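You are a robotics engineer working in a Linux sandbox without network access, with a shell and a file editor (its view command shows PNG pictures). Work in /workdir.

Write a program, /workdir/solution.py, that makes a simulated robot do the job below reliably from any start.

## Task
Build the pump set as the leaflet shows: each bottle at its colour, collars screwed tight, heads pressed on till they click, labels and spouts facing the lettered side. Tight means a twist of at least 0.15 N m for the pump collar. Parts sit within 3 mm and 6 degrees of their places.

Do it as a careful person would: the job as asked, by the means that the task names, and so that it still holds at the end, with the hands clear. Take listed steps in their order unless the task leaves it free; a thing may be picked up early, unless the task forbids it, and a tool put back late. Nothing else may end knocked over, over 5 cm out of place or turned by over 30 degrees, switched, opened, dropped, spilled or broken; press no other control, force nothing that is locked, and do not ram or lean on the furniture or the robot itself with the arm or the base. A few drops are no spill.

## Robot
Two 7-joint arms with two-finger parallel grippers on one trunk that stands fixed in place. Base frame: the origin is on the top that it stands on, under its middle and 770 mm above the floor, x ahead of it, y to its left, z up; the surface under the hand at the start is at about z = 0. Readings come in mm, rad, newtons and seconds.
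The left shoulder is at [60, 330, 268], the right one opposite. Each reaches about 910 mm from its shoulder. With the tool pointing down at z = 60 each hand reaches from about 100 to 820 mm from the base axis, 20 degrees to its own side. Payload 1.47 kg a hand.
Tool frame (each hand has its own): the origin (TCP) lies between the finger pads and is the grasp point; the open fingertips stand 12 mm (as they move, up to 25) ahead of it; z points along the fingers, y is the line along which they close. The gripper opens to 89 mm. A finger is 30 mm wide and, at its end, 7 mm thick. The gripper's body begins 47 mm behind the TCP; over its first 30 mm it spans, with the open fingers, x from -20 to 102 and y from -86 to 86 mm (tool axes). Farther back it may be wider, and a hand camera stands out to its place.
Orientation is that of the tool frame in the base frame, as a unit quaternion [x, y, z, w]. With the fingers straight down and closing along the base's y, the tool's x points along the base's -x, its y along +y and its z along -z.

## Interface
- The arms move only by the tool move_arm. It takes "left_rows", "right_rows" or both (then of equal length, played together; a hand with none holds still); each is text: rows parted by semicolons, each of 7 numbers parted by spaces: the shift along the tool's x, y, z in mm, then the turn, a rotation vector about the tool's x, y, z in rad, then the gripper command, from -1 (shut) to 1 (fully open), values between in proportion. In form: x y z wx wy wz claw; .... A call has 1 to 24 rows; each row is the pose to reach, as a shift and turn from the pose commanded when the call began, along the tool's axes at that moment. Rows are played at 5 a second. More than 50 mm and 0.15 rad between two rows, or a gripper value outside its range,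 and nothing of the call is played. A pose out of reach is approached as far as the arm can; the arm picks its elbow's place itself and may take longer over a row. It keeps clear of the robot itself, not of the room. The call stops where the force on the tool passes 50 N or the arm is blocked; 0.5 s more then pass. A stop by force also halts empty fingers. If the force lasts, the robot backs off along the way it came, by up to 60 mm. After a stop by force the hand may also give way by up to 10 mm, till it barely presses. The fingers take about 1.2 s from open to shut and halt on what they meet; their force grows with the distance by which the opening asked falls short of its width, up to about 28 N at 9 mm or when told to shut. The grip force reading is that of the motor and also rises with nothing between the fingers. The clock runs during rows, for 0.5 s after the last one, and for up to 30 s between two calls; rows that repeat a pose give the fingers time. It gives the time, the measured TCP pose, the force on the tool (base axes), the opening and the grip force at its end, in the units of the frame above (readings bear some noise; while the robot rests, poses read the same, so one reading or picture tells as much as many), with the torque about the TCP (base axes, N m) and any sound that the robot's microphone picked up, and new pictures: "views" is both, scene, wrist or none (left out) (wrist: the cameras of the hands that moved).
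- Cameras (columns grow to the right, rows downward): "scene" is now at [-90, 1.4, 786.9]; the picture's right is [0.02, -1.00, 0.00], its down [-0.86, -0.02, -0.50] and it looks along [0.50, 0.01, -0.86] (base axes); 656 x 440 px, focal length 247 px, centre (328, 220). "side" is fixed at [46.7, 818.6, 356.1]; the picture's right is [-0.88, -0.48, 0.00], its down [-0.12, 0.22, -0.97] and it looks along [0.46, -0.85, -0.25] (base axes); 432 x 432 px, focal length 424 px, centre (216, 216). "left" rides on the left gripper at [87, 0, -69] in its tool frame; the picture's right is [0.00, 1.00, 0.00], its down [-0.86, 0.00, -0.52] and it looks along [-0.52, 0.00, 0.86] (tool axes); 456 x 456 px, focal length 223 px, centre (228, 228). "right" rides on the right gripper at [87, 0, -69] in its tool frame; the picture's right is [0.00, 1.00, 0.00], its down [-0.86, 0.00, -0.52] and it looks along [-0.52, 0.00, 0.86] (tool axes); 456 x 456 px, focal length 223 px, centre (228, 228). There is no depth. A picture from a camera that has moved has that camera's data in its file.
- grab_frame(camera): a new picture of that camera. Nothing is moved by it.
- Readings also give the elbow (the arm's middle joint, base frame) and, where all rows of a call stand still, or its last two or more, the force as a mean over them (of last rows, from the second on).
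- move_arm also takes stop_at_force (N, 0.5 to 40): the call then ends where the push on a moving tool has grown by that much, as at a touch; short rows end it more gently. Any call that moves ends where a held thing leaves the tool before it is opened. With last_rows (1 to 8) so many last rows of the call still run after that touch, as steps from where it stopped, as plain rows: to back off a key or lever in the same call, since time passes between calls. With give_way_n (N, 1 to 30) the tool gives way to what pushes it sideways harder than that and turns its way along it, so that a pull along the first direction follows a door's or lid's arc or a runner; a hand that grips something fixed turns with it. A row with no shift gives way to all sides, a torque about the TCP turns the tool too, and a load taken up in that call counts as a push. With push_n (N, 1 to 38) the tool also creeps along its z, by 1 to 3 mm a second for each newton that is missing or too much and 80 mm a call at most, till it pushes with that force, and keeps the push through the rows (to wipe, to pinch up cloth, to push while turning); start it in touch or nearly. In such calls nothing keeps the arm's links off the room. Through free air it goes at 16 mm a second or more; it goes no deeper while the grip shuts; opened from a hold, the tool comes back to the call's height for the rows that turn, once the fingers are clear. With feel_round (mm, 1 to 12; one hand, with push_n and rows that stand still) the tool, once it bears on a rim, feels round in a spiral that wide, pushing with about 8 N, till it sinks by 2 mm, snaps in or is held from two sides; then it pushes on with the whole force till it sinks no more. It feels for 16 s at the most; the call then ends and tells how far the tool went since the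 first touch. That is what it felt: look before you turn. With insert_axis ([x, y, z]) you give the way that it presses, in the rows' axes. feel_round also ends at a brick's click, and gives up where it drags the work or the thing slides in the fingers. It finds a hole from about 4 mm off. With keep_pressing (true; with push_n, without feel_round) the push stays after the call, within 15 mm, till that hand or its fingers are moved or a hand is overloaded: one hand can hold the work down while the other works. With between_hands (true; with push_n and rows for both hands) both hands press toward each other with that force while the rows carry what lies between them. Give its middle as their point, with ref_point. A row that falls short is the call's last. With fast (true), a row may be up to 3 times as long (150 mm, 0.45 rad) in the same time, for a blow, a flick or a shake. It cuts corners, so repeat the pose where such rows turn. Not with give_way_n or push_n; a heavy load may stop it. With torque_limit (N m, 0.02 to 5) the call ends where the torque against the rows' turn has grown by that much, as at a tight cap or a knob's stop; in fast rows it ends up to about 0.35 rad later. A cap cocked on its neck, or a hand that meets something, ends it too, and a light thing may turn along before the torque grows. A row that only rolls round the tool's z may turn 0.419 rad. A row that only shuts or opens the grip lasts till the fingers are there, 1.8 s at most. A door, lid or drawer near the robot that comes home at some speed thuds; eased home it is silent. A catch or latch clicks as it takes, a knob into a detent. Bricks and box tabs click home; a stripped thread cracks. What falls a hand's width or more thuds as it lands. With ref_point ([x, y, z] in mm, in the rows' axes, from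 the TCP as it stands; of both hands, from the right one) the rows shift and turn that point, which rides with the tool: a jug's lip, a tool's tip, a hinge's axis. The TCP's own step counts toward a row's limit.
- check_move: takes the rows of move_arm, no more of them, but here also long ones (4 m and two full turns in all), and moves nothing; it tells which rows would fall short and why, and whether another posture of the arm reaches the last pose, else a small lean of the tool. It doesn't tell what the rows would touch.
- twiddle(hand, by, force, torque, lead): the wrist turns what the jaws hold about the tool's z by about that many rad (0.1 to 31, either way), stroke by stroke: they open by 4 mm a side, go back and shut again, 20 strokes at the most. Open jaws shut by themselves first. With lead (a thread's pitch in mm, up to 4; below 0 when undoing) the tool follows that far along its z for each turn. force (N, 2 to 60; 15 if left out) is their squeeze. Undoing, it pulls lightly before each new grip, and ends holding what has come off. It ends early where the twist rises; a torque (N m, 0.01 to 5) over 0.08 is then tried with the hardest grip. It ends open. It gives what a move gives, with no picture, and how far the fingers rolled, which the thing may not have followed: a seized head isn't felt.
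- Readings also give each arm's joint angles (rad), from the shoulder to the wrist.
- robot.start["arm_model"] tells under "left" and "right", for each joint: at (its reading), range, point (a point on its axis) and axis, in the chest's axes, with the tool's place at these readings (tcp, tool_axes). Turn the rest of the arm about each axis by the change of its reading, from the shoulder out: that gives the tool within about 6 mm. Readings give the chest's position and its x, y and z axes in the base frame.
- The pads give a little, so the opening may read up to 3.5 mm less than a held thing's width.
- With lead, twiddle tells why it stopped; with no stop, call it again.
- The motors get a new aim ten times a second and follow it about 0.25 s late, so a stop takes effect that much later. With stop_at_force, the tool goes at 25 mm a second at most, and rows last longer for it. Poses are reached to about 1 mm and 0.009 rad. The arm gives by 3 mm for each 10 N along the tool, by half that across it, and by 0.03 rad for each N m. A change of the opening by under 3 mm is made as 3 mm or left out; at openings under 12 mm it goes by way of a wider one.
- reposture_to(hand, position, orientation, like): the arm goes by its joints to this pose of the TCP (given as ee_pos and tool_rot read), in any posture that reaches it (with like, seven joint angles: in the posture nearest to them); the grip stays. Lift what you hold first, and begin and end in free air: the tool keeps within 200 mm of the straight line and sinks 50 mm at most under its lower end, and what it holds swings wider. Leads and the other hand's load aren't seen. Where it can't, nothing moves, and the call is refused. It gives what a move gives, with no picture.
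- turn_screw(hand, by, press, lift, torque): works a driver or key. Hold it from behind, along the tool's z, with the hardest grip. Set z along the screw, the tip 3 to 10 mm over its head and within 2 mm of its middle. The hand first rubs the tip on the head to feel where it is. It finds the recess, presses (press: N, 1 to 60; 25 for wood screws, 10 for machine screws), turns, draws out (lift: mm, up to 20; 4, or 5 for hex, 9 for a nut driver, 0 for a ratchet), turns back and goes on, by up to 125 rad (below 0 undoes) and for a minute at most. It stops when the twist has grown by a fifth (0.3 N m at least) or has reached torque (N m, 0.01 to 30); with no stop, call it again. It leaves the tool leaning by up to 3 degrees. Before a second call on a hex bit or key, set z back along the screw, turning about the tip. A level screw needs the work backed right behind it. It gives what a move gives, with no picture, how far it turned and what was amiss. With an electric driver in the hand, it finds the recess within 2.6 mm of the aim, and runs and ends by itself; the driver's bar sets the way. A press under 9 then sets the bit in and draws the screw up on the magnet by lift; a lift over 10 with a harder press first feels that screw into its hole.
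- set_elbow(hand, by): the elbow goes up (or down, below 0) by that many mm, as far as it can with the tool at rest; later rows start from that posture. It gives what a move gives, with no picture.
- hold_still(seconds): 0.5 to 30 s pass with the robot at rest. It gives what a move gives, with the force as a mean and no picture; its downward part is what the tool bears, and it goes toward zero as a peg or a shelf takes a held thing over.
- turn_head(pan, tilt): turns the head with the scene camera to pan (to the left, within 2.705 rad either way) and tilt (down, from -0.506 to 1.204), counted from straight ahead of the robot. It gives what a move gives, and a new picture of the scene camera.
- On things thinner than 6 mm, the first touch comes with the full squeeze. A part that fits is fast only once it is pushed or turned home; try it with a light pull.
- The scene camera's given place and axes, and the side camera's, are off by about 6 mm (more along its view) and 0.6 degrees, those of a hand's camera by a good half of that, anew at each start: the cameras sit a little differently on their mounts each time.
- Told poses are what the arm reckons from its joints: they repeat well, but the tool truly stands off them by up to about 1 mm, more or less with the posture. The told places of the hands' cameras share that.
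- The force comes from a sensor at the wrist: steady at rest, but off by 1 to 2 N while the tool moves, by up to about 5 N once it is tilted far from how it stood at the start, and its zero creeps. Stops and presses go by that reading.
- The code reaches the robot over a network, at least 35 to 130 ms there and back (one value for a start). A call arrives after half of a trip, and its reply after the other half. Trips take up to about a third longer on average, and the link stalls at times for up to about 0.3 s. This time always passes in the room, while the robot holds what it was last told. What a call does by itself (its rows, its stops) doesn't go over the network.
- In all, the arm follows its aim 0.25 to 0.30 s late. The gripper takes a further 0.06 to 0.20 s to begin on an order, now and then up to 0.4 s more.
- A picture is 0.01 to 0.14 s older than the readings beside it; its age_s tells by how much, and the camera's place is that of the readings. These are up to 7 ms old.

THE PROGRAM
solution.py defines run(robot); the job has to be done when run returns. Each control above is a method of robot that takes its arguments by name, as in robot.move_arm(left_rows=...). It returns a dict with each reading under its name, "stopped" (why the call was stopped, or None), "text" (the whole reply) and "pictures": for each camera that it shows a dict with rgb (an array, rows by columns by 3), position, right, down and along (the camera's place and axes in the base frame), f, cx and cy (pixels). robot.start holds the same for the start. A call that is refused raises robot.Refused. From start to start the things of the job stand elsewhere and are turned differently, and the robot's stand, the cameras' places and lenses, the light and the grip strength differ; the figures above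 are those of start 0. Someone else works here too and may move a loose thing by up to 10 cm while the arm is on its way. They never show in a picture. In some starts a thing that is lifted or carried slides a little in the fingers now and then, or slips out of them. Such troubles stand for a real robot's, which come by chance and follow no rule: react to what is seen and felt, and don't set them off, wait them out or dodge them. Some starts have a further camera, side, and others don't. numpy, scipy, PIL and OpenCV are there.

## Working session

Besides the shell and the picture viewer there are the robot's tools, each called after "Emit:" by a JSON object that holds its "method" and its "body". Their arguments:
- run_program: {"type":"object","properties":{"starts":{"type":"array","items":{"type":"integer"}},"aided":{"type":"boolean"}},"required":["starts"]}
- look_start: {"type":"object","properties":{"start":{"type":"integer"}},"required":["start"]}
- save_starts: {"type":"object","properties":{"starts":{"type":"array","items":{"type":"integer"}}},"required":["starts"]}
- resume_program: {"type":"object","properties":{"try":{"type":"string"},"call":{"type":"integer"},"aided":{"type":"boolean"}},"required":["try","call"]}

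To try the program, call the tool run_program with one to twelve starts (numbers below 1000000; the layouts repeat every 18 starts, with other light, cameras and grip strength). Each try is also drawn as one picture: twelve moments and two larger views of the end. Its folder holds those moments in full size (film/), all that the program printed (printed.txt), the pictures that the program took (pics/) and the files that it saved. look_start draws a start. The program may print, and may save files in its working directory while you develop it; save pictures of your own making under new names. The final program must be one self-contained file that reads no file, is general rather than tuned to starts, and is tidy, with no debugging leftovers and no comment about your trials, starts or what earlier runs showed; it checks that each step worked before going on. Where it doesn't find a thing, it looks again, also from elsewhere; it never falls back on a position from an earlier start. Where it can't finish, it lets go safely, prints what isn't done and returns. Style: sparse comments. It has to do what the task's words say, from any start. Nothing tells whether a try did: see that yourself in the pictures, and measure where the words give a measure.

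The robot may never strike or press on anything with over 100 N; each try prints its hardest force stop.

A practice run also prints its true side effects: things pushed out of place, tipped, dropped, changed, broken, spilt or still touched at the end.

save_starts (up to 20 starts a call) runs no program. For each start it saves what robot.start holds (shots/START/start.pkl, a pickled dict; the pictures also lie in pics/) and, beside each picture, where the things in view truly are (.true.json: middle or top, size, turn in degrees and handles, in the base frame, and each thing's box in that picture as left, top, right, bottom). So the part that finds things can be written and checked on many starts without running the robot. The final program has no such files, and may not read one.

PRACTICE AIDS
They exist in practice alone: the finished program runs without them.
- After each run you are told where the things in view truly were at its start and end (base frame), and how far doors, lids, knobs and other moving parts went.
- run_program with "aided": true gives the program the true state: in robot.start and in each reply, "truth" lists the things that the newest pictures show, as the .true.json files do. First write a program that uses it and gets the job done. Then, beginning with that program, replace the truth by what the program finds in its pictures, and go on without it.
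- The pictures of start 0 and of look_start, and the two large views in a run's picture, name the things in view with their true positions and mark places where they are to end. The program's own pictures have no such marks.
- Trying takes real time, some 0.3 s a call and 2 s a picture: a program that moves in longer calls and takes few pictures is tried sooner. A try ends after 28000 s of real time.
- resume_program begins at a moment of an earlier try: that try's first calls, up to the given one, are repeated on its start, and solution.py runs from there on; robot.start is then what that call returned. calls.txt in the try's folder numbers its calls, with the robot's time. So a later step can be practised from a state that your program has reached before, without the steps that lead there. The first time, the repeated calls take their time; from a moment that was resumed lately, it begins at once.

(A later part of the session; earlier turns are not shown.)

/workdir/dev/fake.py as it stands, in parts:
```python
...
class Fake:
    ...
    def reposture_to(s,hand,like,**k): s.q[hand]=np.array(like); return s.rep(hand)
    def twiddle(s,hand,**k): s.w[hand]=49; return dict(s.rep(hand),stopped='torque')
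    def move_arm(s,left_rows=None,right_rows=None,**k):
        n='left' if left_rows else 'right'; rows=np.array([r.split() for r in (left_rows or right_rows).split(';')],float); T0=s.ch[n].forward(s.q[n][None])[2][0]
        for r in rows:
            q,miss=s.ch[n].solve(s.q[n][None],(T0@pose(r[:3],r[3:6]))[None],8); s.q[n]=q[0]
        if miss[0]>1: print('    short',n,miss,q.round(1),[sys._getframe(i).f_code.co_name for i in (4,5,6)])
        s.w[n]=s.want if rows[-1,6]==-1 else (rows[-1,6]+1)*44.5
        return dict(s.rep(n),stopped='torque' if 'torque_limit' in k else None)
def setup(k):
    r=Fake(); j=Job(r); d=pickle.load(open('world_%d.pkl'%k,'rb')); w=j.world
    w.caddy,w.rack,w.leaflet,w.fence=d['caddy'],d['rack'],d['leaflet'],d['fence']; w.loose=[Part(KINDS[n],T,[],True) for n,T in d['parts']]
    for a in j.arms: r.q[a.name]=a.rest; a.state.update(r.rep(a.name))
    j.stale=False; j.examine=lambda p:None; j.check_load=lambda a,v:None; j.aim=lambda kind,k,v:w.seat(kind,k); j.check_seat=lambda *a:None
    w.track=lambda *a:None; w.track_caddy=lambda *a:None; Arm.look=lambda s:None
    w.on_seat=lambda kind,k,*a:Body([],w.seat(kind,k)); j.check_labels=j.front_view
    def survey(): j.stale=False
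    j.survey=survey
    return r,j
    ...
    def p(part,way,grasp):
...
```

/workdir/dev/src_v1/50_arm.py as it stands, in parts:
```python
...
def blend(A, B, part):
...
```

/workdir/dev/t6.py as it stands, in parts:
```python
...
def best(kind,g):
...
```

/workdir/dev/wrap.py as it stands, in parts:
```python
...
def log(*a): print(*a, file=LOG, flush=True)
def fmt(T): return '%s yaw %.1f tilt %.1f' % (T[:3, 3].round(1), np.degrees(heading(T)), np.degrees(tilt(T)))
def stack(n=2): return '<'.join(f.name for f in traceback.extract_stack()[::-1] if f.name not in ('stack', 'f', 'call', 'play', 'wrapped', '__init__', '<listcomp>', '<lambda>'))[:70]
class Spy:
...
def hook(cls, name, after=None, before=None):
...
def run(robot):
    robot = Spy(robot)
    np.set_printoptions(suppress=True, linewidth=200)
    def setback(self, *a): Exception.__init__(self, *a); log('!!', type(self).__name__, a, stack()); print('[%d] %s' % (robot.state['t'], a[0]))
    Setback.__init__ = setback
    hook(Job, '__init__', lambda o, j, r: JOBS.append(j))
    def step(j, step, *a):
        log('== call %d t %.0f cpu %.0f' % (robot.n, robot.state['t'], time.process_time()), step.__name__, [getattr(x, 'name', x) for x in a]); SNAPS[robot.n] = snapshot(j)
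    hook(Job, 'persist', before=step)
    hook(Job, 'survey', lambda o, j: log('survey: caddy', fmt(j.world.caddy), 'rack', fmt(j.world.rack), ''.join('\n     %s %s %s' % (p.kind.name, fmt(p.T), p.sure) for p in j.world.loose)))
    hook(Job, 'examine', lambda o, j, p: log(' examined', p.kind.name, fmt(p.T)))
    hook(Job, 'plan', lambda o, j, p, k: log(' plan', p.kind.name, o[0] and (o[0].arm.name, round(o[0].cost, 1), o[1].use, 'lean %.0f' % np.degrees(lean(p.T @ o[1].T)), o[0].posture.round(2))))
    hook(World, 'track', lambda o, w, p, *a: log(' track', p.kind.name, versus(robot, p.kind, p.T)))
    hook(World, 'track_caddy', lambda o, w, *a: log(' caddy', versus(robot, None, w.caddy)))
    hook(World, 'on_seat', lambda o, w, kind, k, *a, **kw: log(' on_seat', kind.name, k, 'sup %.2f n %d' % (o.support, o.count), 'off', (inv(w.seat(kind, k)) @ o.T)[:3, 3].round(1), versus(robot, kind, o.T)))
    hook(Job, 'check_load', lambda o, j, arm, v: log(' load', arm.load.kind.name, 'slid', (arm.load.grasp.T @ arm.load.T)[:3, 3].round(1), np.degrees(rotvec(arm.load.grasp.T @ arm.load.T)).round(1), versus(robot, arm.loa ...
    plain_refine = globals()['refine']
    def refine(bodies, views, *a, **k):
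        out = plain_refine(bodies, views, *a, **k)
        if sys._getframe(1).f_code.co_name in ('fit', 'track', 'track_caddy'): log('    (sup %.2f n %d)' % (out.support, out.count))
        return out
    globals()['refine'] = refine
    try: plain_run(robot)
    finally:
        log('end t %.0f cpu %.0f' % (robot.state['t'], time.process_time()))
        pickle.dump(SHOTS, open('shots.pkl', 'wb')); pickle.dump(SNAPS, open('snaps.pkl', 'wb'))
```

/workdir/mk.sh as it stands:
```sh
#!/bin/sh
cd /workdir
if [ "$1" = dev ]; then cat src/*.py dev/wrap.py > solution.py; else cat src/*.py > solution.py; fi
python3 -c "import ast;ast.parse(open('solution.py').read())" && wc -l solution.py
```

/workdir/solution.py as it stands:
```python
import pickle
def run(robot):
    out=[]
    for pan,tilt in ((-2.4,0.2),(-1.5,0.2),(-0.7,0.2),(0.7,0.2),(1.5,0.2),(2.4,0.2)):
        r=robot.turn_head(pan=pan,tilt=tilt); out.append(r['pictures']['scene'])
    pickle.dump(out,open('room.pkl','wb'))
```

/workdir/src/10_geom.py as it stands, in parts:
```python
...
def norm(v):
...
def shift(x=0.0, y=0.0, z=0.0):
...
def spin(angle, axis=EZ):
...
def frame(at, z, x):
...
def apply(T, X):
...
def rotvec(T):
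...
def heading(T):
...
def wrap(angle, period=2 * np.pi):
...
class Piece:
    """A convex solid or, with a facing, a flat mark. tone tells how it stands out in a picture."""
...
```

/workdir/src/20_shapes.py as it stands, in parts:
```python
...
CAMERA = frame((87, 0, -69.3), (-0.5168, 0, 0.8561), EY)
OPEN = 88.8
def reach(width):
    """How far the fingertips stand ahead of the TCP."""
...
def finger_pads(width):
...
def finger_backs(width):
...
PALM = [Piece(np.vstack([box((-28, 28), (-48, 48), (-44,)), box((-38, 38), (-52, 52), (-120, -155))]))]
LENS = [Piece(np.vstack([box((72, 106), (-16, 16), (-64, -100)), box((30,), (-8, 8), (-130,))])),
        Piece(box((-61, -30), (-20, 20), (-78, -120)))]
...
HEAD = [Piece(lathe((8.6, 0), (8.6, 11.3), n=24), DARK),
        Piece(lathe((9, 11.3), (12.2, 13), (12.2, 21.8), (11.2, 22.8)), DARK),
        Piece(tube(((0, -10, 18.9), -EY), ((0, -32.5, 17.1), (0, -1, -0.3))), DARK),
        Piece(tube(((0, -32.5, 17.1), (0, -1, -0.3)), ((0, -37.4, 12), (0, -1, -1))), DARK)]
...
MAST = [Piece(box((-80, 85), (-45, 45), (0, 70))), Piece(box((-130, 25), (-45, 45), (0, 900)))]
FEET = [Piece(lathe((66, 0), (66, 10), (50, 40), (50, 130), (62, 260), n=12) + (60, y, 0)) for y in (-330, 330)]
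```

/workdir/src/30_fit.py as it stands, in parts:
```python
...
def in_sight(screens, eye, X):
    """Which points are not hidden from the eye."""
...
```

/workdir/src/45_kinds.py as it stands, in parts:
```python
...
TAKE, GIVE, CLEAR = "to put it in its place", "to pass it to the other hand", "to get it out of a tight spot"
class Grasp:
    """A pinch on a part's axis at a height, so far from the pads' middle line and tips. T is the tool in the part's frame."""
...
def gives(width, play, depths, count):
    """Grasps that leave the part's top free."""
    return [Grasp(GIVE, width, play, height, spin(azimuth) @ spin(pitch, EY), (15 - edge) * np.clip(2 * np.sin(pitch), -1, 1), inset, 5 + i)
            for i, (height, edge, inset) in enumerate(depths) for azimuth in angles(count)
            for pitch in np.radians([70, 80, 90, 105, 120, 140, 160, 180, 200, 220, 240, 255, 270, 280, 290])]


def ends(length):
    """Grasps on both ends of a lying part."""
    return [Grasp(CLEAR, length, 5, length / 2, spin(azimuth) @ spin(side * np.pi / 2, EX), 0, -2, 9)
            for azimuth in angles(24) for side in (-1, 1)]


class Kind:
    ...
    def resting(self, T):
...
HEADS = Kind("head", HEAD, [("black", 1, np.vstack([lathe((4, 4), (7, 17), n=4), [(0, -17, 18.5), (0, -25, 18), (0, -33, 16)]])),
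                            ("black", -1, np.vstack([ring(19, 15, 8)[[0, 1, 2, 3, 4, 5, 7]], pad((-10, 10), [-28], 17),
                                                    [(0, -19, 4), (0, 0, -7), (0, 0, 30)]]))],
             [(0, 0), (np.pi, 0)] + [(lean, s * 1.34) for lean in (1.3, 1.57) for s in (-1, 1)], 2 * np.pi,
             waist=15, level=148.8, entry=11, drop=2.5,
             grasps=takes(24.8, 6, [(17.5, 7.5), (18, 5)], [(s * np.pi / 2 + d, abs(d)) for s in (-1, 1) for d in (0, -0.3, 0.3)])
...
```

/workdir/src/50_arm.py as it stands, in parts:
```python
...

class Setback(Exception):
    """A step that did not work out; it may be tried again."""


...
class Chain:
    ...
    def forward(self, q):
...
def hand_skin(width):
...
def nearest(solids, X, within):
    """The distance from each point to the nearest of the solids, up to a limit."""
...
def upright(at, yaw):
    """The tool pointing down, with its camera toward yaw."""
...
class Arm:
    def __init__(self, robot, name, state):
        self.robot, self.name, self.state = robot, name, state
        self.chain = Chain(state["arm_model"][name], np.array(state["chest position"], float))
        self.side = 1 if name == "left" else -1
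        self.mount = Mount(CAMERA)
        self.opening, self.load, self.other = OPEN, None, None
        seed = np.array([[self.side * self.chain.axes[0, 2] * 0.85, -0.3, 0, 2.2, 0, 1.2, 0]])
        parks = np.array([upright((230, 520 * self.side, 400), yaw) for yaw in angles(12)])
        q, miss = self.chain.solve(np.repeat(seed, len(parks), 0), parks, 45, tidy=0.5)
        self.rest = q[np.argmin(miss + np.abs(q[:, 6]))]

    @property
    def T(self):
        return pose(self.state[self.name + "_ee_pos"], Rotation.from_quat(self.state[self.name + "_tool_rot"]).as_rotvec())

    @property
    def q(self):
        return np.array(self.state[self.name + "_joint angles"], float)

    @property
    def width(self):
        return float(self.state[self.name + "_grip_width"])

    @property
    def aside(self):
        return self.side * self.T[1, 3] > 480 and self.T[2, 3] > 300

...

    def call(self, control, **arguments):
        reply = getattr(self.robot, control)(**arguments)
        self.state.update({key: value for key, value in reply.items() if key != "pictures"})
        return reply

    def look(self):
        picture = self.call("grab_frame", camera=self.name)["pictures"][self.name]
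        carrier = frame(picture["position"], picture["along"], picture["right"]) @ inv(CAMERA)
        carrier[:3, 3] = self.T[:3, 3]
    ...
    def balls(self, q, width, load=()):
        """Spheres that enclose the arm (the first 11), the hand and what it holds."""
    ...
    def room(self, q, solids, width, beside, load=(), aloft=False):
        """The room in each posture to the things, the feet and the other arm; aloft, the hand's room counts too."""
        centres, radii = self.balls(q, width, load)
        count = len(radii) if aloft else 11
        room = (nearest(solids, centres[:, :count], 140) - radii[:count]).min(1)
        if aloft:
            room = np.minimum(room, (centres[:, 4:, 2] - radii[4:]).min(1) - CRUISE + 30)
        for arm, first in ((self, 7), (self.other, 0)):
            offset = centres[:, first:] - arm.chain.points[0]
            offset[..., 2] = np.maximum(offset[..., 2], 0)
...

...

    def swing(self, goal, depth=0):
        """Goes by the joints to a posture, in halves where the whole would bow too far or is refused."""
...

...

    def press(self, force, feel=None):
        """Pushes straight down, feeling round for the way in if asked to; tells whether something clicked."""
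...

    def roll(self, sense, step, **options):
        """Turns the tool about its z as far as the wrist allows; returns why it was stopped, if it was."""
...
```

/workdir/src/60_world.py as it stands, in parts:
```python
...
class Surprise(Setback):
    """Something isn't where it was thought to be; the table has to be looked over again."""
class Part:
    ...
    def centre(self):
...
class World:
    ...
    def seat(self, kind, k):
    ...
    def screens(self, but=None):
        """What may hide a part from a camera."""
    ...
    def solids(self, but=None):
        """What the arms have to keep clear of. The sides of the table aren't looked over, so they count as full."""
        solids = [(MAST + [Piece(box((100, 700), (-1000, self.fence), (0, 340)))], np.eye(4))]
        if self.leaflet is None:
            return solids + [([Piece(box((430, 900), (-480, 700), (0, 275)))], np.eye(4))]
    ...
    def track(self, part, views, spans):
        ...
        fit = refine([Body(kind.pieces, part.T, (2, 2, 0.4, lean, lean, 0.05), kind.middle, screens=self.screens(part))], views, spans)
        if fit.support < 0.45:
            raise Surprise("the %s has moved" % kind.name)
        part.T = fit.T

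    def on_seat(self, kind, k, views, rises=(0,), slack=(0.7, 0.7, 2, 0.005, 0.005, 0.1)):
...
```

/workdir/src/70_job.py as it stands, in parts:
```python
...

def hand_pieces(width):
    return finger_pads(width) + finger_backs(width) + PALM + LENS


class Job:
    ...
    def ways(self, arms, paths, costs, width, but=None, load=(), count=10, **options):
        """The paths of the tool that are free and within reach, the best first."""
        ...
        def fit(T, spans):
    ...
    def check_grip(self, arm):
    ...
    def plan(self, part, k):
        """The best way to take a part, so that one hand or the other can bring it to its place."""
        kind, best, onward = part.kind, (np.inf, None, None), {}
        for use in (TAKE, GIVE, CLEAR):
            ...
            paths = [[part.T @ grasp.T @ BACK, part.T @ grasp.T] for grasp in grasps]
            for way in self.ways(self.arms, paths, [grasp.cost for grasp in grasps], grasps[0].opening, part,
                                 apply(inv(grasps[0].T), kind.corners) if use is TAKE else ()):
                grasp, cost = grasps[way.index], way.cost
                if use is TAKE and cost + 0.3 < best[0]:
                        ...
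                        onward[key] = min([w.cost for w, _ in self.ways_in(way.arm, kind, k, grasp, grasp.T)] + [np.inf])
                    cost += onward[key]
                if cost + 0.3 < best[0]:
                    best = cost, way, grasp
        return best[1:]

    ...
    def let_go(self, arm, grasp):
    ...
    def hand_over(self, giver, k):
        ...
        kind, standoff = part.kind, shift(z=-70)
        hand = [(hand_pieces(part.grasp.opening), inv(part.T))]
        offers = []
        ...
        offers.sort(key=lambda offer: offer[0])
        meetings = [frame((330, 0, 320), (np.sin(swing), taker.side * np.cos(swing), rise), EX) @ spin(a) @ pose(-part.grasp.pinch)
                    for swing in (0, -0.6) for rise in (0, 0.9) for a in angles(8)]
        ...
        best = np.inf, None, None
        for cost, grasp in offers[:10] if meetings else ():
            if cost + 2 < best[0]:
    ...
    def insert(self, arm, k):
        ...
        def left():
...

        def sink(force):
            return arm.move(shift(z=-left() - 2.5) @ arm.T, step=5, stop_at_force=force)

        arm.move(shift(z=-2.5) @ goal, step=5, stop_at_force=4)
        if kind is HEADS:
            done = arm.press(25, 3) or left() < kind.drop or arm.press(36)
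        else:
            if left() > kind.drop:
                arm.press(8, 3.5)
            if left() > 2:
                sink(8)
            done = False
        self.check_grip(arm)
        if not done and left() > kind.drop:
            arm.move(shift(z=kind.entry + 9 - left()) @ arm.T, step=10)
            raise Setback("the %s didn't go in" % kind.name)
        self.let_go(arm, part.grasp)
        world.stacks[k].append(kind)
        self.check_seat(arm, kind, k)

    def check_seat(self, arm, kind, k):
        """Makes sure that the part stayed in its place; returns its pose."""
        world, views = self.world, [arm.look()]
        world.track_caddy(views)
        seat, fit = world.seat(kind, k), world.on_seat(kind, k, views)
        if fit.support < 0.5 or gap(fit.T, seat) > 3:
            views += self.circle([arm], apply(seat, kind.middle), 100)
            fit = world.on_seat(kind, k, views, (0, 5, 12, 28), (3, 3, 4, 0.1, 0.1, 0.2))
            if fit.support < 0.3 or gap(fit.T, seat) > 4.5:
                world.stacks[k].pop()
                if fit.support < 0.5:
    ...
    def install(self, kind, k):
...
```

```bash
cd /workdir; python3 - <<'EOF'
import re
def sub(f,a,b,n=1):
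    s=open(f).read(); assert s.count(a)>=1,(f,a); assert n!=1 or s.count(a)==1,(f,a,s.count(a)); open(f,'w').write(s.replace(a,b))
S,K,A,W,J=('src/20_shapes.py','src/45_kinds.py','src/50_arm.py','src/60_world.py','src/70_job.py')
sub(S,"FEET = [","""# The arms stay within these bounds: walls ahead and to the sides, and a wall shelf on brackets to the right.
BOUNDS = [Piece(box((820, 1200), (-1200, 1200), (0, 1200))), Piece(box((-600, 900), (850, 1200), (0, 1200))),
          Piece(box((-600, 480), (-1200, -360), (715, 1200))),
          Piece(np.vstack([pad((-600, 900), (-1200, -560), 720), pad((-600, 900), (-1200, -720), 480),
                           pad((-600, 900), (-1200, -720), 0)]))]
FEET = [""")
sub(W,"""        solids = [(MAST + [Piece(box((100, 700), (-1000, self.fence), (0, 340)))], np.eye(4))]
""","""        sides = [Piece(box((100, 700), (-1000, self.fence - away), (0, high))) for away, high in ((0, 310), (170, 450))]
        solids = [(MAST + BOUNDS + sides, np.eye(4))]
""")
sub(W,"""        if fit.support < 0.45:
            raise Surprise("the %s has moved" % kind.name)
        part.T = fit.T
""","""        if fit.count > 15:
            if fit.support < 0.45:
                raise Surprise("the %s has moved" % kind.name)
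            part.T = fit.T
""")
sub(A,"upright((230, 520 * self.side, 400), yaw)","upright((190, 490 * self.side, 365), yaw)")
sub(A,"self.T[1, 3] > 480 and self.T[2, 3] > 300","self.T[1, 3] > 470 and self.T[2, 3] > 300")
sub(A,"self.opening, self.load, self.other = OPEN, None, None","self.opening, self.load, self.other, self.sent = OPEN, None, None, self.T")
sub(A,"""    @property
    def q(self):""","""    @property
    def aim(self):
        \"\"\"The commanded pose, which rows count from.\"\"\"
        T = self.T
        return self.sent if gap(self.sent, T) < 3 and norm(rotvec(inv(T) @ self.sent)) < 0.03 else T

    @property
    def q(self):""")
sub(A,"""    def call(self, control, **arguments):
        reply = getattr(self.robot, control)(**arguments)
        self.state.update({key: value for key, value in reply.items() if key != "pictures"})
        return reply

    def look(self):
        picture = self.call("grab_frame", camera=self.name)["pictures"][self.name]
""","""    def call(self, control, goal=None, **arguments):
        reply = getattr(self.robot, control)(**arguments)
        self.state.update(reply)
        self.sent = self.T if goal is None or reply["stopped"] else goal
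        return reply

    def look(self):
        picture = self.robot.grab_frame(camera=self.name)["pictures"][self.name]
""")
s=open(A).read()
a=s.index("    def swing(self"); b=s.index("    def press(self")
s=s[:a]+'''    def repose(self, goal):
        T = self.chain.forward(goal[None])[2][0]
        return self.call("reposture_to", T, hand=self.name, position=T[:3, 3].tolist(), like=goal.tolist(),
                         orientation=Rotation.from_matrix(T[:3, :3]).as_quat().tolist())["stopped"]

    def swing(self, goal):
        """Goes by the joints to a posture: in halves where the whole would bow too far or is refused, a small rest by rows."""
        start = self.q
        way = self.chain.forward(np.linspace(start, goal, 15))[2]
        at = way[:, :3, 3]
        bow = np.linalg.norm(at - np.linspace(at[0], at[-1], 15), axis=1).max()
        if bow < 170 and at[:, 2].min() > min(at[0, 2], at[-1, 2]) - 40:
            with contextlib.suppress(self.robot.Refused):
                if self.repose(goal) and gap(self.T, way[-1]) > 10:
                    with contextlib.suppress(self.robot.Refused):
                        self.repose(start)
                    raise Setback("the %s arm met something on its way" % self.name)
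                return
        if np.abs(goal - start).max() > 0.4:
            self.swing((start + goal) / 2)
            self.swing(goal)
        else:
            self.move(way[-1])
            if gap(self.T, way[-1]) > 10 or np.abs(goal - self.q).max() > 0.4:
                raise Setback("the %s arm can't go its way" % self.name)

    def play(self, rows, goal=None, **options):
        claw = np.clip(self.opening / 44.5 - 1, -1, 1) if self.opening < OPEN else 1
        text = ";".join(" ".join("%.4f" % v for v in (*row, claw)) for row in rows)
        return self.call("move_arm", goal, **{self.name + "_rows": text}, **options)

    def move(self, *goals, step=45.0, opening=None, **options):
        """Goes along straight lines through the poses; the reply tells how it ended."""
        if opening is not None:
            self.opening = opening
        poses = [self.aim]
        for goal in goals:
            last = poses[-1]
            n = max(1, int(np.ceil(max(gap(last, goal) / step, norm(rotvec(inv(last) @ goal)) / 0.14))))
            poses += [blend(last, goal, (i + 1) / n) for i in range(n)]
        for first in range(1, len(poses), 24):
            some = poses[first:first + 24]
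            rows = [inv(poses[first - 1]) @ T for T in some]
            reply = self.play([(*row[:3, 3], *rotvec(row)) for row in rows], some[-1], **options)
            if reply["stopped"]:
                break
        return reply

    def grip(self, opening):
        self.move(self.aim, opening=opening)
        return self.width

    def feel(self, within):
        """Pushes gently down and feels round for the way in."""
        self.play(np.zeros((6, 6)), push_n=8, feel_round=within, insert_axis=(-self.T[2, :3]).tolist())

'''+s[s.index("    def roll(self"):]
s=s.replace('''class Setback(Exception):''','''def clicked(reply):
    return any(line.startswith("heard") and ("snap" in line or "click" in line) for line in reply["text"].splitlines())


class Setback(Exception):''')
open(A,'w').write(s)
sub(K,"""    return [Grasp(CLEAR, length, 5, length / 2, spin(azimuth) @ spin(side * np.pi / 2, EX), 0, -2, 9)
            for azimuth in angles(24) for side in (-1, 1)]""","""    return [Grasp(CLEAR, length, 4.5, length / 2, spin(azimuth) @ spin(side * np.pi / 2, EX), 0, inset, 10 - 0.4 * inset)
            for inset in (1, -2, -4.5) for azimuth in angles(24) for side in (-1, 1)]""")
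sub(K,"""    return [Grasp(GIVE, width, play, height, spin(azimuth) @ spin(pitch, EY), (15 - edge) * np.clip(2 * np.sin(pitch), -1, 1), inset, 5 + i)
""","""    return [Grasp(GIVE, width, play, height, spin(azimuth) @ spin(pitch, EY), (15 - edge) * np.clip(2 * np.sin(pitch), -1, 1),
                  inset, 4 + i + 16 * max(np.cos(pitch), 0) ** 2)
""")
s=open(J).read()
a=s.index("        arm.move(shift(z=-2.5) @ goal, step=5, stop_at_force=4)"); b=s.index("    def check_seat")
s=s[:a]+'''        arm.move(shift(z=-2.5) @ goal, step=5, stop_at_force=4)
        if left() > kind.drop:
            arm.feel(3.5)
        self.check_grip(arm)
        if left() > kind.drop:
            arm.move(shift(z=kind.entry + 9 - left()) @ arm.T, step=10)
            raise Setback("the %s didn't go in" % kind.name)
        home = True
        if kind is HEADS:
            home = clicked(arm.move(shift(z=-left() - 8) @ arm.T, step=2, stop_at_force=26))
        elif left() > 2:
            arm.move(shift(z=-left() - 2.5) @ arm.T, step=5, stop_at_force=8)
        self.let_go(arm, part.grasp)
        world.stacks[k].append(kind)
        if not home:
            self.press_head(arm, k)
        self.check_seat(arm, kind, k)

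    def press_head(self, arm, k):
        """Presses a head home with the shut fingers."""
        goal = upright(apply(self.world.seat(HEADS, k), (0, 0, HEAD[1].points[:, 2].max() + reach(0))), heading(arm.T))
        arm.move(shift(z=25) @ goal, opening=0)
        arm.move(shift(z=-10) @ goal, step=2, stop_at_force=32)
        arm.move(shift(z=25) @ goal)
        arm.grip(40)

'''+s[b:]
a=s.index("        def sink(force):"); b=s.index("        arm.move(shift(z=-2.5) @ goal, step=5, stop_at_force=4)")
s=s[:a]+s[b:]
open(J,'w').write(s)
sub(K,"entry=11, drop=2.5","entry=11, drop=9.3")
sub(J,"""def hand_pieces(width):
    return finger_pads(width) + finger_backs(width) + PALM + LENS
""","""def offers(kind, giver, opening):
    \"\"\"The grasps from the top that another hand, at that pose in the part's frame, leaves room for; with costs, the best first.\"\"\"
    hand, found = [(finger_pads(opening) + finger_backs(opening) + PALM + LENS, giver)], []
    for grasp in kind.grasps:
        if grasp.use is TAKE:
            room = nearest(hand, np.vstack([apply(grasp.T @ shift(z=z), hand_skin(grasp.opening)) for z in (0, -30)]), 10).min()
            if room > 2.5:
                found.append((grasp.cost + np.interp(room, (2.5, 5, 10), (3, 1, 0)), grasp))
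    return sorted(found, key=lambda offer: offer[0])
""")
s=open(J).read()
a=s.index("        hand = [(hand_pieces(part"); b=s.index("        meetings = [frame(")
s=s[:a]+s[b:]
s=s.replace("for cost, grasp in offers[:10] if meetings else ():","for cost, grasp in offers(kind, inv(part.T), part.grasp.opening)[:10] if meetings else ():")
open(J,'w').write(s)
sub(J,"""            for way in self.ways(self.arms, paths, [grasp.cost for grasp in grasps], grasps[0].opening, part,
                                 apply(inv(grasps[0].T), kind.corners) if use is TAKE else ()):
""","""            costs = [grasp.cost + 2 * (not in_sight(screens, (path[0] @ CAMERA)[:3, 3], part.centre[None])[0])
                     for grasp, path in zip(grasps, paths)]
            load = apply(inv(grasps[0].T), kind.corners) if use is TAKE else ()
            for way in self.ways(self.arms, paths, costs, grasps[0].opening, part, load):
""")
sub(J,"kind, best, onward = part.kind, (np.inf, None, None), {}","kind, screens = part.kind, self.world.screens(part)\n        best, onward = (np.inf, None, None), {}")
sub(J,"""                    cost += onward[key]
""","""                    cost += onward[key]
                elif use is GIVE and cost + 0.3 < best[0]:
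                    cost += min([extra for extra, _ in offers(kind, grasp.T, grasp.opening)] + [np.inf])
""")
EOF
grep -n "arm.move\|taker.move\|giver.move" src/70_job.py | grep -v "^[0-9]*: *\(arm\|taker\|giver\).move"
sed -i "s/\[sys._getframe(i).f_code.co_name for i in (4,5,6)\]/[sys._getframe(i).f_code.co_name for i in (3,4)]/; s/    def twiddle(s,hand/    def grab_frame(s,**k): return None\n    def twiddle(s,hand/" dev/fake.py
cd dev; export OMP_NUM_THREADS=1 OPENBLAS_NUM_THREADS=1; (python3 fake.py 4,12,17,0,15,16,2,3,6 > o1.txt 2>&1 &  python3 fake.py 11,9,13,1,7,8,10,14,5 > o2.txt 2>&1; wait); cat o1.txt o2.txt
```

```text
354:            home = clicked(arm.move(shift(z=-left() - 8) @ arm.T, step=2, stop_at_force=26))
4 11s 228 tL0.6>0.4 pL0.1>0.2 oL2.4>0.3 dR2.6>0.1 dR2.1>0.2 dR2.1>0.4 cR0.3>0.1 cR0.6>0.2 cR0.9>0.7 hL0.5>0.5 hL2.8>0.7 hLx13.6 FAIL(the head lies awkwardly) hLx9.9 FAIL(the head lies awkwardly) hLx9.9 FAIL(the head lies awkwardly)
12 10s 230 tL0.9>0.4 pL0.1>0.1 oL3.0>0.3 dR2.6>1.1 dR2.1>0.4 dR2.1>0.2 cR0.9>0.9 cL0.4>0.1 cL0.9>0.1 hL0.6>0.2 hL1.4>0.3 hRx12.7 FAIL(the head lies awkwardly) hRx9.9 FAIL(the head lies awkwardly) hRx9.9 FAIL(the head lies awkwardly)
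17 10s 53 tL0.8>0.7 pL0.1>0.4 oLg6.0>3.4>1.2 FAIL(no free way for the right arm)>0.8 FAIL(no free way for the right arm)>0.8 FAIL(no free way for the right arm)
0 15s 248 tL0.7>0.1 pL0.1>0.5 oLg6.1>2.7>1.0 dR2.0>0.3 dR2.1>0.3 dR2.1>0.5 cR1.1>0.1 cR0.8>0.5 cR2.4>1.0 hL0.8>0.2 hL0.6>0.3 hRg5.5>1.6>0.6
    short right [1.34091022] [[-0.6  0.   1.6  2.6 -0.1  0.8  1.4]] ['move', 'pick']
15 14s 249 tL0.1>0.1 pLg4.1>2.6>0.7 oL2.9>0.5 dR2.6>0.5 dR2.1>0.3 dR2.1>0.2 cR0.4>0.5 cR3.7>0.6 cL4.7>0.4 hL1.4>0.3 hR2.2>0.3 hRg4.7>3.5>1.4
16 10s 214 tL0.1>0.2 pL0.4>0.3 oL2.0>0.7 dL2.7>0.1 dL3.3>0.7 dL4.6>0.5 cL0.2>0.1 cL1.2>0.4 cL10.0>0.7 hL0.6>0.4 hL0.5>0.1 hL1.3>0.1
2 15s 238 tL0.8>0.3 pL0.2>0.2 oL3.1>1.0 dL2.9>0.1 dR2.6>0.4 dR2.1>0.3 cR1.7>0.8 cL1.1>0.3 cR2.9>0.8 hL1.2>0.2 hL1.9>1.2 hLg5.5>3.3>0.8
3 10s 221 tL0.8>0.4 pL0.1>0.3 oR1.5>0.4 dR2.1>0.2 dR2.1>0.3 dR2.1>0.4 cR1.1>0.1 cL5.6>0.4 cR1.9>0.6 hR2.1>0.3 hL1.5>0.1 hL0.8>0.3
6 11s 232 tL1.2>0.3 pL0.2>0.2 oRg5.9>1.3>0.8 dR2.5>0.3 dR2.1>0.1 dR2.1>0.1 cR1.6>0.3 cR1.7>0.3 cR0.5>0.1 hR2.3>0.5 hR2.8>0.3 hL1.6>0.4
11 11s 231 tL0.1>0.1 pL0.1>0.4 oL2.3>1.1 dR2.6>0.4 dR2.1>0.4 dR2.1>0.4 cR1.3>0.6 cR0.6>0.4 cR5.6>0.8 hR2.3>1.0 hL1.1>0.2 hLx12.7 FAIL(the head lies awkwardly) hLx10.0 FAIL(the head lies awkwardly) hLx10.0 FAIL(the head lies awkwardly)
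9 10s 256 tL0.2>0.3 pL0.1>0.2 oRg5.1>1.3>0.9 dR2.5>0.1 dR2.1>0.1 dR2.1>0.1 cR1.1>0.2 cR2.9>0.1 cR1.8>0.5 hR1.8>0.2 hRg5.8>2.9>0.7 hRg9.5>2.1>0.8
    short left [13.60289072] [[ 0.6 -0.3  0.2  2.6 -3.  -0.8 -2.2]] ['roll', 'tighten']
13 11s 217 tL2.2>0.9 pL1.0>1.0 oL3.2>2.4 dL2.3>0.3 dL2.5>1.3 dL3.3>2.0 cL2.7>0.7 cL1.3>1.5 cL1.0>2.0 hL3.0>0.2 hL0.4>1.0 hL1.4>0.8
1 18s 233 tL0.1>0.3 pL0.3>0.1 oL0.9>0.4 dR2.6>0.1 dR2.1>0.3 dR2.2>0.8 cR0.9>0.3 cR1.1>0.4 cL1.1>0.1 hL1.5>0.1 hL0.4>0.3 hLg4.8>4.0>1.2
7 13s 249 tL0.8>0.4 pLg4.1>2.1>0.9 oL3.7>0.7 dL2.6>0.3 dR2.6>0.4 dR2.1>0.5 cL1.5>0.4 cL2.2>0.4 cL1.1>0.3 hL0.9>0.6 hL2.3>0.4 hLg4.4>3.0>0.9
8 12s 218 tL0.2>0.1 pL0.6>0.6 oL2.6>0.3 dR2.6>0.1 dR2.1>0.1 dR2.1>0.4 cR0.7>0.1 cR3.8>0.6 cR0.7>0.2 hL0.9>0.2 hL0.8>0.2 hL1.5>0.5
10 11s 235 tL0.9>0.1 pL0.2>0.3 oL2.6>0.3 dR2.6>0.3 dR2.1>0.5 dR2.1>1.2 cR1.4>0.5 cR2.5>0.7 cR0.7>0.8 hL1.0>0.2 hL0.6>0.8 hLg6.7>2.5>1.3
14 10s 229 tL0.2>0.2 pL0.1>0.5 oLg5.8>2.2>1.6 dR2.1>0.3 dR2.1>0.2 dR2.1>0.1 cR0.6>0.3 cR0.2>0.5 cR1.2>0.3 hR2.5>0.5 hL1.2>0.3 hL3.4>0.4
5 10s 215 tL0.6>0.2 pL0.1>0.5 oR1.4>0.3 dR2.1>0.2 dR2.1>0.2 dR2.1>0.2 cR0.2>0.2 cR3.9>0.4 cR1.6>0.5 hR1.2>0.5 hR1.7>0.2 hL1.3>0.2
```

```bash
cd /workdir; python3 - <<'EOF'
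def sub(f,a,b):
    s=open(f).read(); assert s.count(a)==1,(f,a,s.count(a)); open(f,'w').write(s.replace(a,b))
sub('src/70_job.py',"(path[0] @ CAMERA)[:3, 3], part.centre[None])[0])","(path[0] @ CAMERA)[:3, 3], apply(part.T, [grasp.pinch]))[0])")
sub('dev/fake.py',"j.examine=lambda p:None;","j.examine=lambda p:setattr(p,'T',p.kind.resting(p.T) if apply(p.T,p.kind.points)[:,2].min()<-2 else p.T);")
EOF
cd dev; export OMP_NUM_THREADS=1 OPENBLAS_NUM_THREADS=1; python3 fake.py 4,11,12 > o1.txt & cat > t7.py <<'EOF'
from fake import *
r,j=setup(17); r.want=48
for k in (0,1): j.install(BOTTLES[k],k)
route=Arm.route
def rt(s,goal,solids):
    try: return route(s,goal,solids)
    except Setback:
        print(s.name,'from',s.q.round(2),'to',goal.round(2),'other',s.other.q.round(2)); print(s.chain.forward(goal[None])[2][0].round(2)); print(s.other.T.round(2))
        for q in np.linspace(s.q,goal,12):
            c,rad=s.balls(q[None],s.width); t,sz=s.other.balls(s.other.q[None],48)
            print(s.chain.forward(q[None])[2][0,:3,3].round(),'all',s.room(q[None],solids,s.width,s.other.q,aloft=True).round(),'solids',(nearest(solids,c,140)-rad).min().round(),'low',(c[0,4:,2]-rad[4:]).min().round(),'other',(np.linalg.norm(c[0][:,None]-t[0],axis=2)-rad[:,None]-sz).min().round())
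        raise
Arm.route=rt
j.install(BOTTLES[2],2)
EOF
python3 t7.py 2>&1 | head -24; wait; cat o1.txt
```

```text
right from [ 0.43 -0.64  0.02  2.48  0.89  1.07  0.88] to [ 1.06  0.4  -0.    1.34  0.    1.4   0.42] other [-0.89 -0.91  0.    2.35  0.    1.7   0.16]
[[  0.8    0.59  -0.   349.02]
 [  0.59  -0.8    0.   182.61]
 [ -0.    -0.    -1.   290.21]
 [  0.     0.     0.     1.  ]]
[[  0.5    0.87  -0.   190.  ]
 [  0.87  -0.5   -0.   490.  ]
 [ -0.    -0.    -1.   365.  ]
 [  0.     0.     0.     1.  ]]
[330. -45. 360.] all [5.] solids 5.0 low 321.0 other 350.0
[332. -26. 364.] all [-3.] solids -3.0 low 324.0 other 342.0
[335.  -8. 365.] all [-11.] solids -11.0 low 325.0 other 332.0
[338.  11. 364.] all [-17.] solids -17.0 low 324.0 other 318.0
[341.  31. 360.] all [-13.] solids -13.0 low 321.0 other 305.0
[345.  51. 355.] all [-7.] solids -7.0 low 317.0 other 293.0
[348.  72. 348.] all [-2.] solids -2.0 low 311.0 other 281.0
[350.  93. 339.] all [5.] solids 5.0 low 303.0 other 270.0
[352. 115. 328.] all [12.] solids 12.0 low 295.0 other 257.0
[352. 137. 317.] all [19.] solids 19.0 low 285.0 other 239.0
[351. 160. 304.] all [27.] solids 27.0 low 274.0 other 221.0
[349. 183. 290.] all [34.] solids 34.0 low 263.0 other 205.0
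Traceback (most recent call last):
  File "/workdir/dev/t7.py", line 14, in <module>
    j.install(BOTTLES[2],2)
4 12s 243 tL0.6>0.4 pL0.1>0.2 oL2.4>0.3 dR0.6>0.1 dR0.1>0.2 dR0.1>0.4 cR0.3>0.1 cR0.6>0.2 cR0.9>0.7 hL0.5>0.5 hL2.8>0.7 hLx13.6 FAIL(the head lies awkwardly) hLg4.8>5.3>2.3
11 15s 246 tL0.1>0.1 pL0.1>0.4 oL2.3>1.1 dR0.6>0.4 dR0.1>0.4 dR0.1>0.4 cR1.3>0.6 cR0.6>0.4 cR5.6>0.8 hR2.3>1.0 hL1.1>0.2 hLx12.7 FAIL(the head lies awkwardly) hLg5.5>4.6>1.5
12 11s 242 tL0.9>0.4 pL0.1>0.1 oL3.0>0.3 dR0.6>1.1 dR0.1>0.4 dR0.1>0.2 cR0.9>0.9 cL0.4>0.1 cL0.9>0.1 hL0.6>0.2 hL1.4>0.3 hRx12.7 FAIL(the head lies awkwardly) hRg4.9>4.4>1.0
```

```bash
cd /workdir/dev; export OMP_NUM_THREADS=1 OPENBLAS_NUM_THREADS=1; sed -i "s/            print(s.chain.forward(q\[None\])\[2\]\[0,:3,3\].round(),'all'.*/            d=(nearest(solids,c,140)-rad)[0]; print(d.min().round(),d.argmin(),c[0,d.argmin()].round(),j.world.fence)/" t7.py; python3 t7.py 2>&1 | sed -n 10,16p
```

```text
5.0 0 [  23. -346.  348.] -394.0
-3.0 0 [  31. -345.  351.] -394.0
-11.0 0 [  39. -342.  354.] -394.0
-17.0 0 [  46. -339.  356.] -394.0
-13.0 0 [  54. -335.  357.] -394.0
-7.0 0 [  60. -329.  357.] -394.0
-2.0 0 [  66. -324.  357.] -394.0
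```

```bash
cd /workdir; python3 - <<'EOF'
def sub(f,a,b):
    s=open(f).read(); assert s.count(a)==1,(f,a,s.count(a)); open(f,'w').write(s.replace(a,b))
sub('src/50_arm.py',"room = (nearest(solids, centres[:, :count], 140) - radii[:count]).min(1)","room = (nearest(solids, centres[:, 1:count], 140) - radii[1:count]).min(1)")
sub('dev/wrap.py',"    plain_refine = ","""    def moved(o, arm, *goals, **k):
        if not o['stopped'] and gap(arm.T, goals[-1]) > 0: ERRS.append(gap(arm.T, goals[-1]))
        if not o['stopped'] and gap(arm.T, goals[-1]) > 2.5: log('   OFF by', (arm.T[:3, 3] - goals[-1][:3, 3]).round(1))
    ERRS = []
    hook(Arm, 'move', moved)
    plain_refine = """)
sub('dev/wrap.py',"log('end t %.0f cpu %.0f' % (robot.state['t'], time.process_time()))","log('end t %.0f cpu %.0f' % (robot.state['t'], time.process_time()), 'move errors', np.percentile(ERRS + [0], (50, 90, 99)).round(2))")
sub('dev/wrap.py',"'f', 'call', 'play',","'f', 'call', 'play', 'run', '<module>', '_run_code', '_run_module_as_main', 'persist', 'setback', 'move', 'look', 'repose',")
EOF
cd dev; export OMP_NUM_THREADS=1 OPENBLAS_NUM_THREADS=1; python3 fake.py 17; cd ..; ./mk.sh dev
```

```text
17 9s 227 tL0.8>0.7 pL0.1>0.4 oLg6.0>2.0>1.2 dL0.4>0.2 dR0.6>0.5 dR0.1>1.3 cR0.7>0.3 cR0.6>0.5 cR1.5>1.0 hL1.8>0.6 hL0.8>0.3 hL0.5>0.2
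1807 solution.py
```

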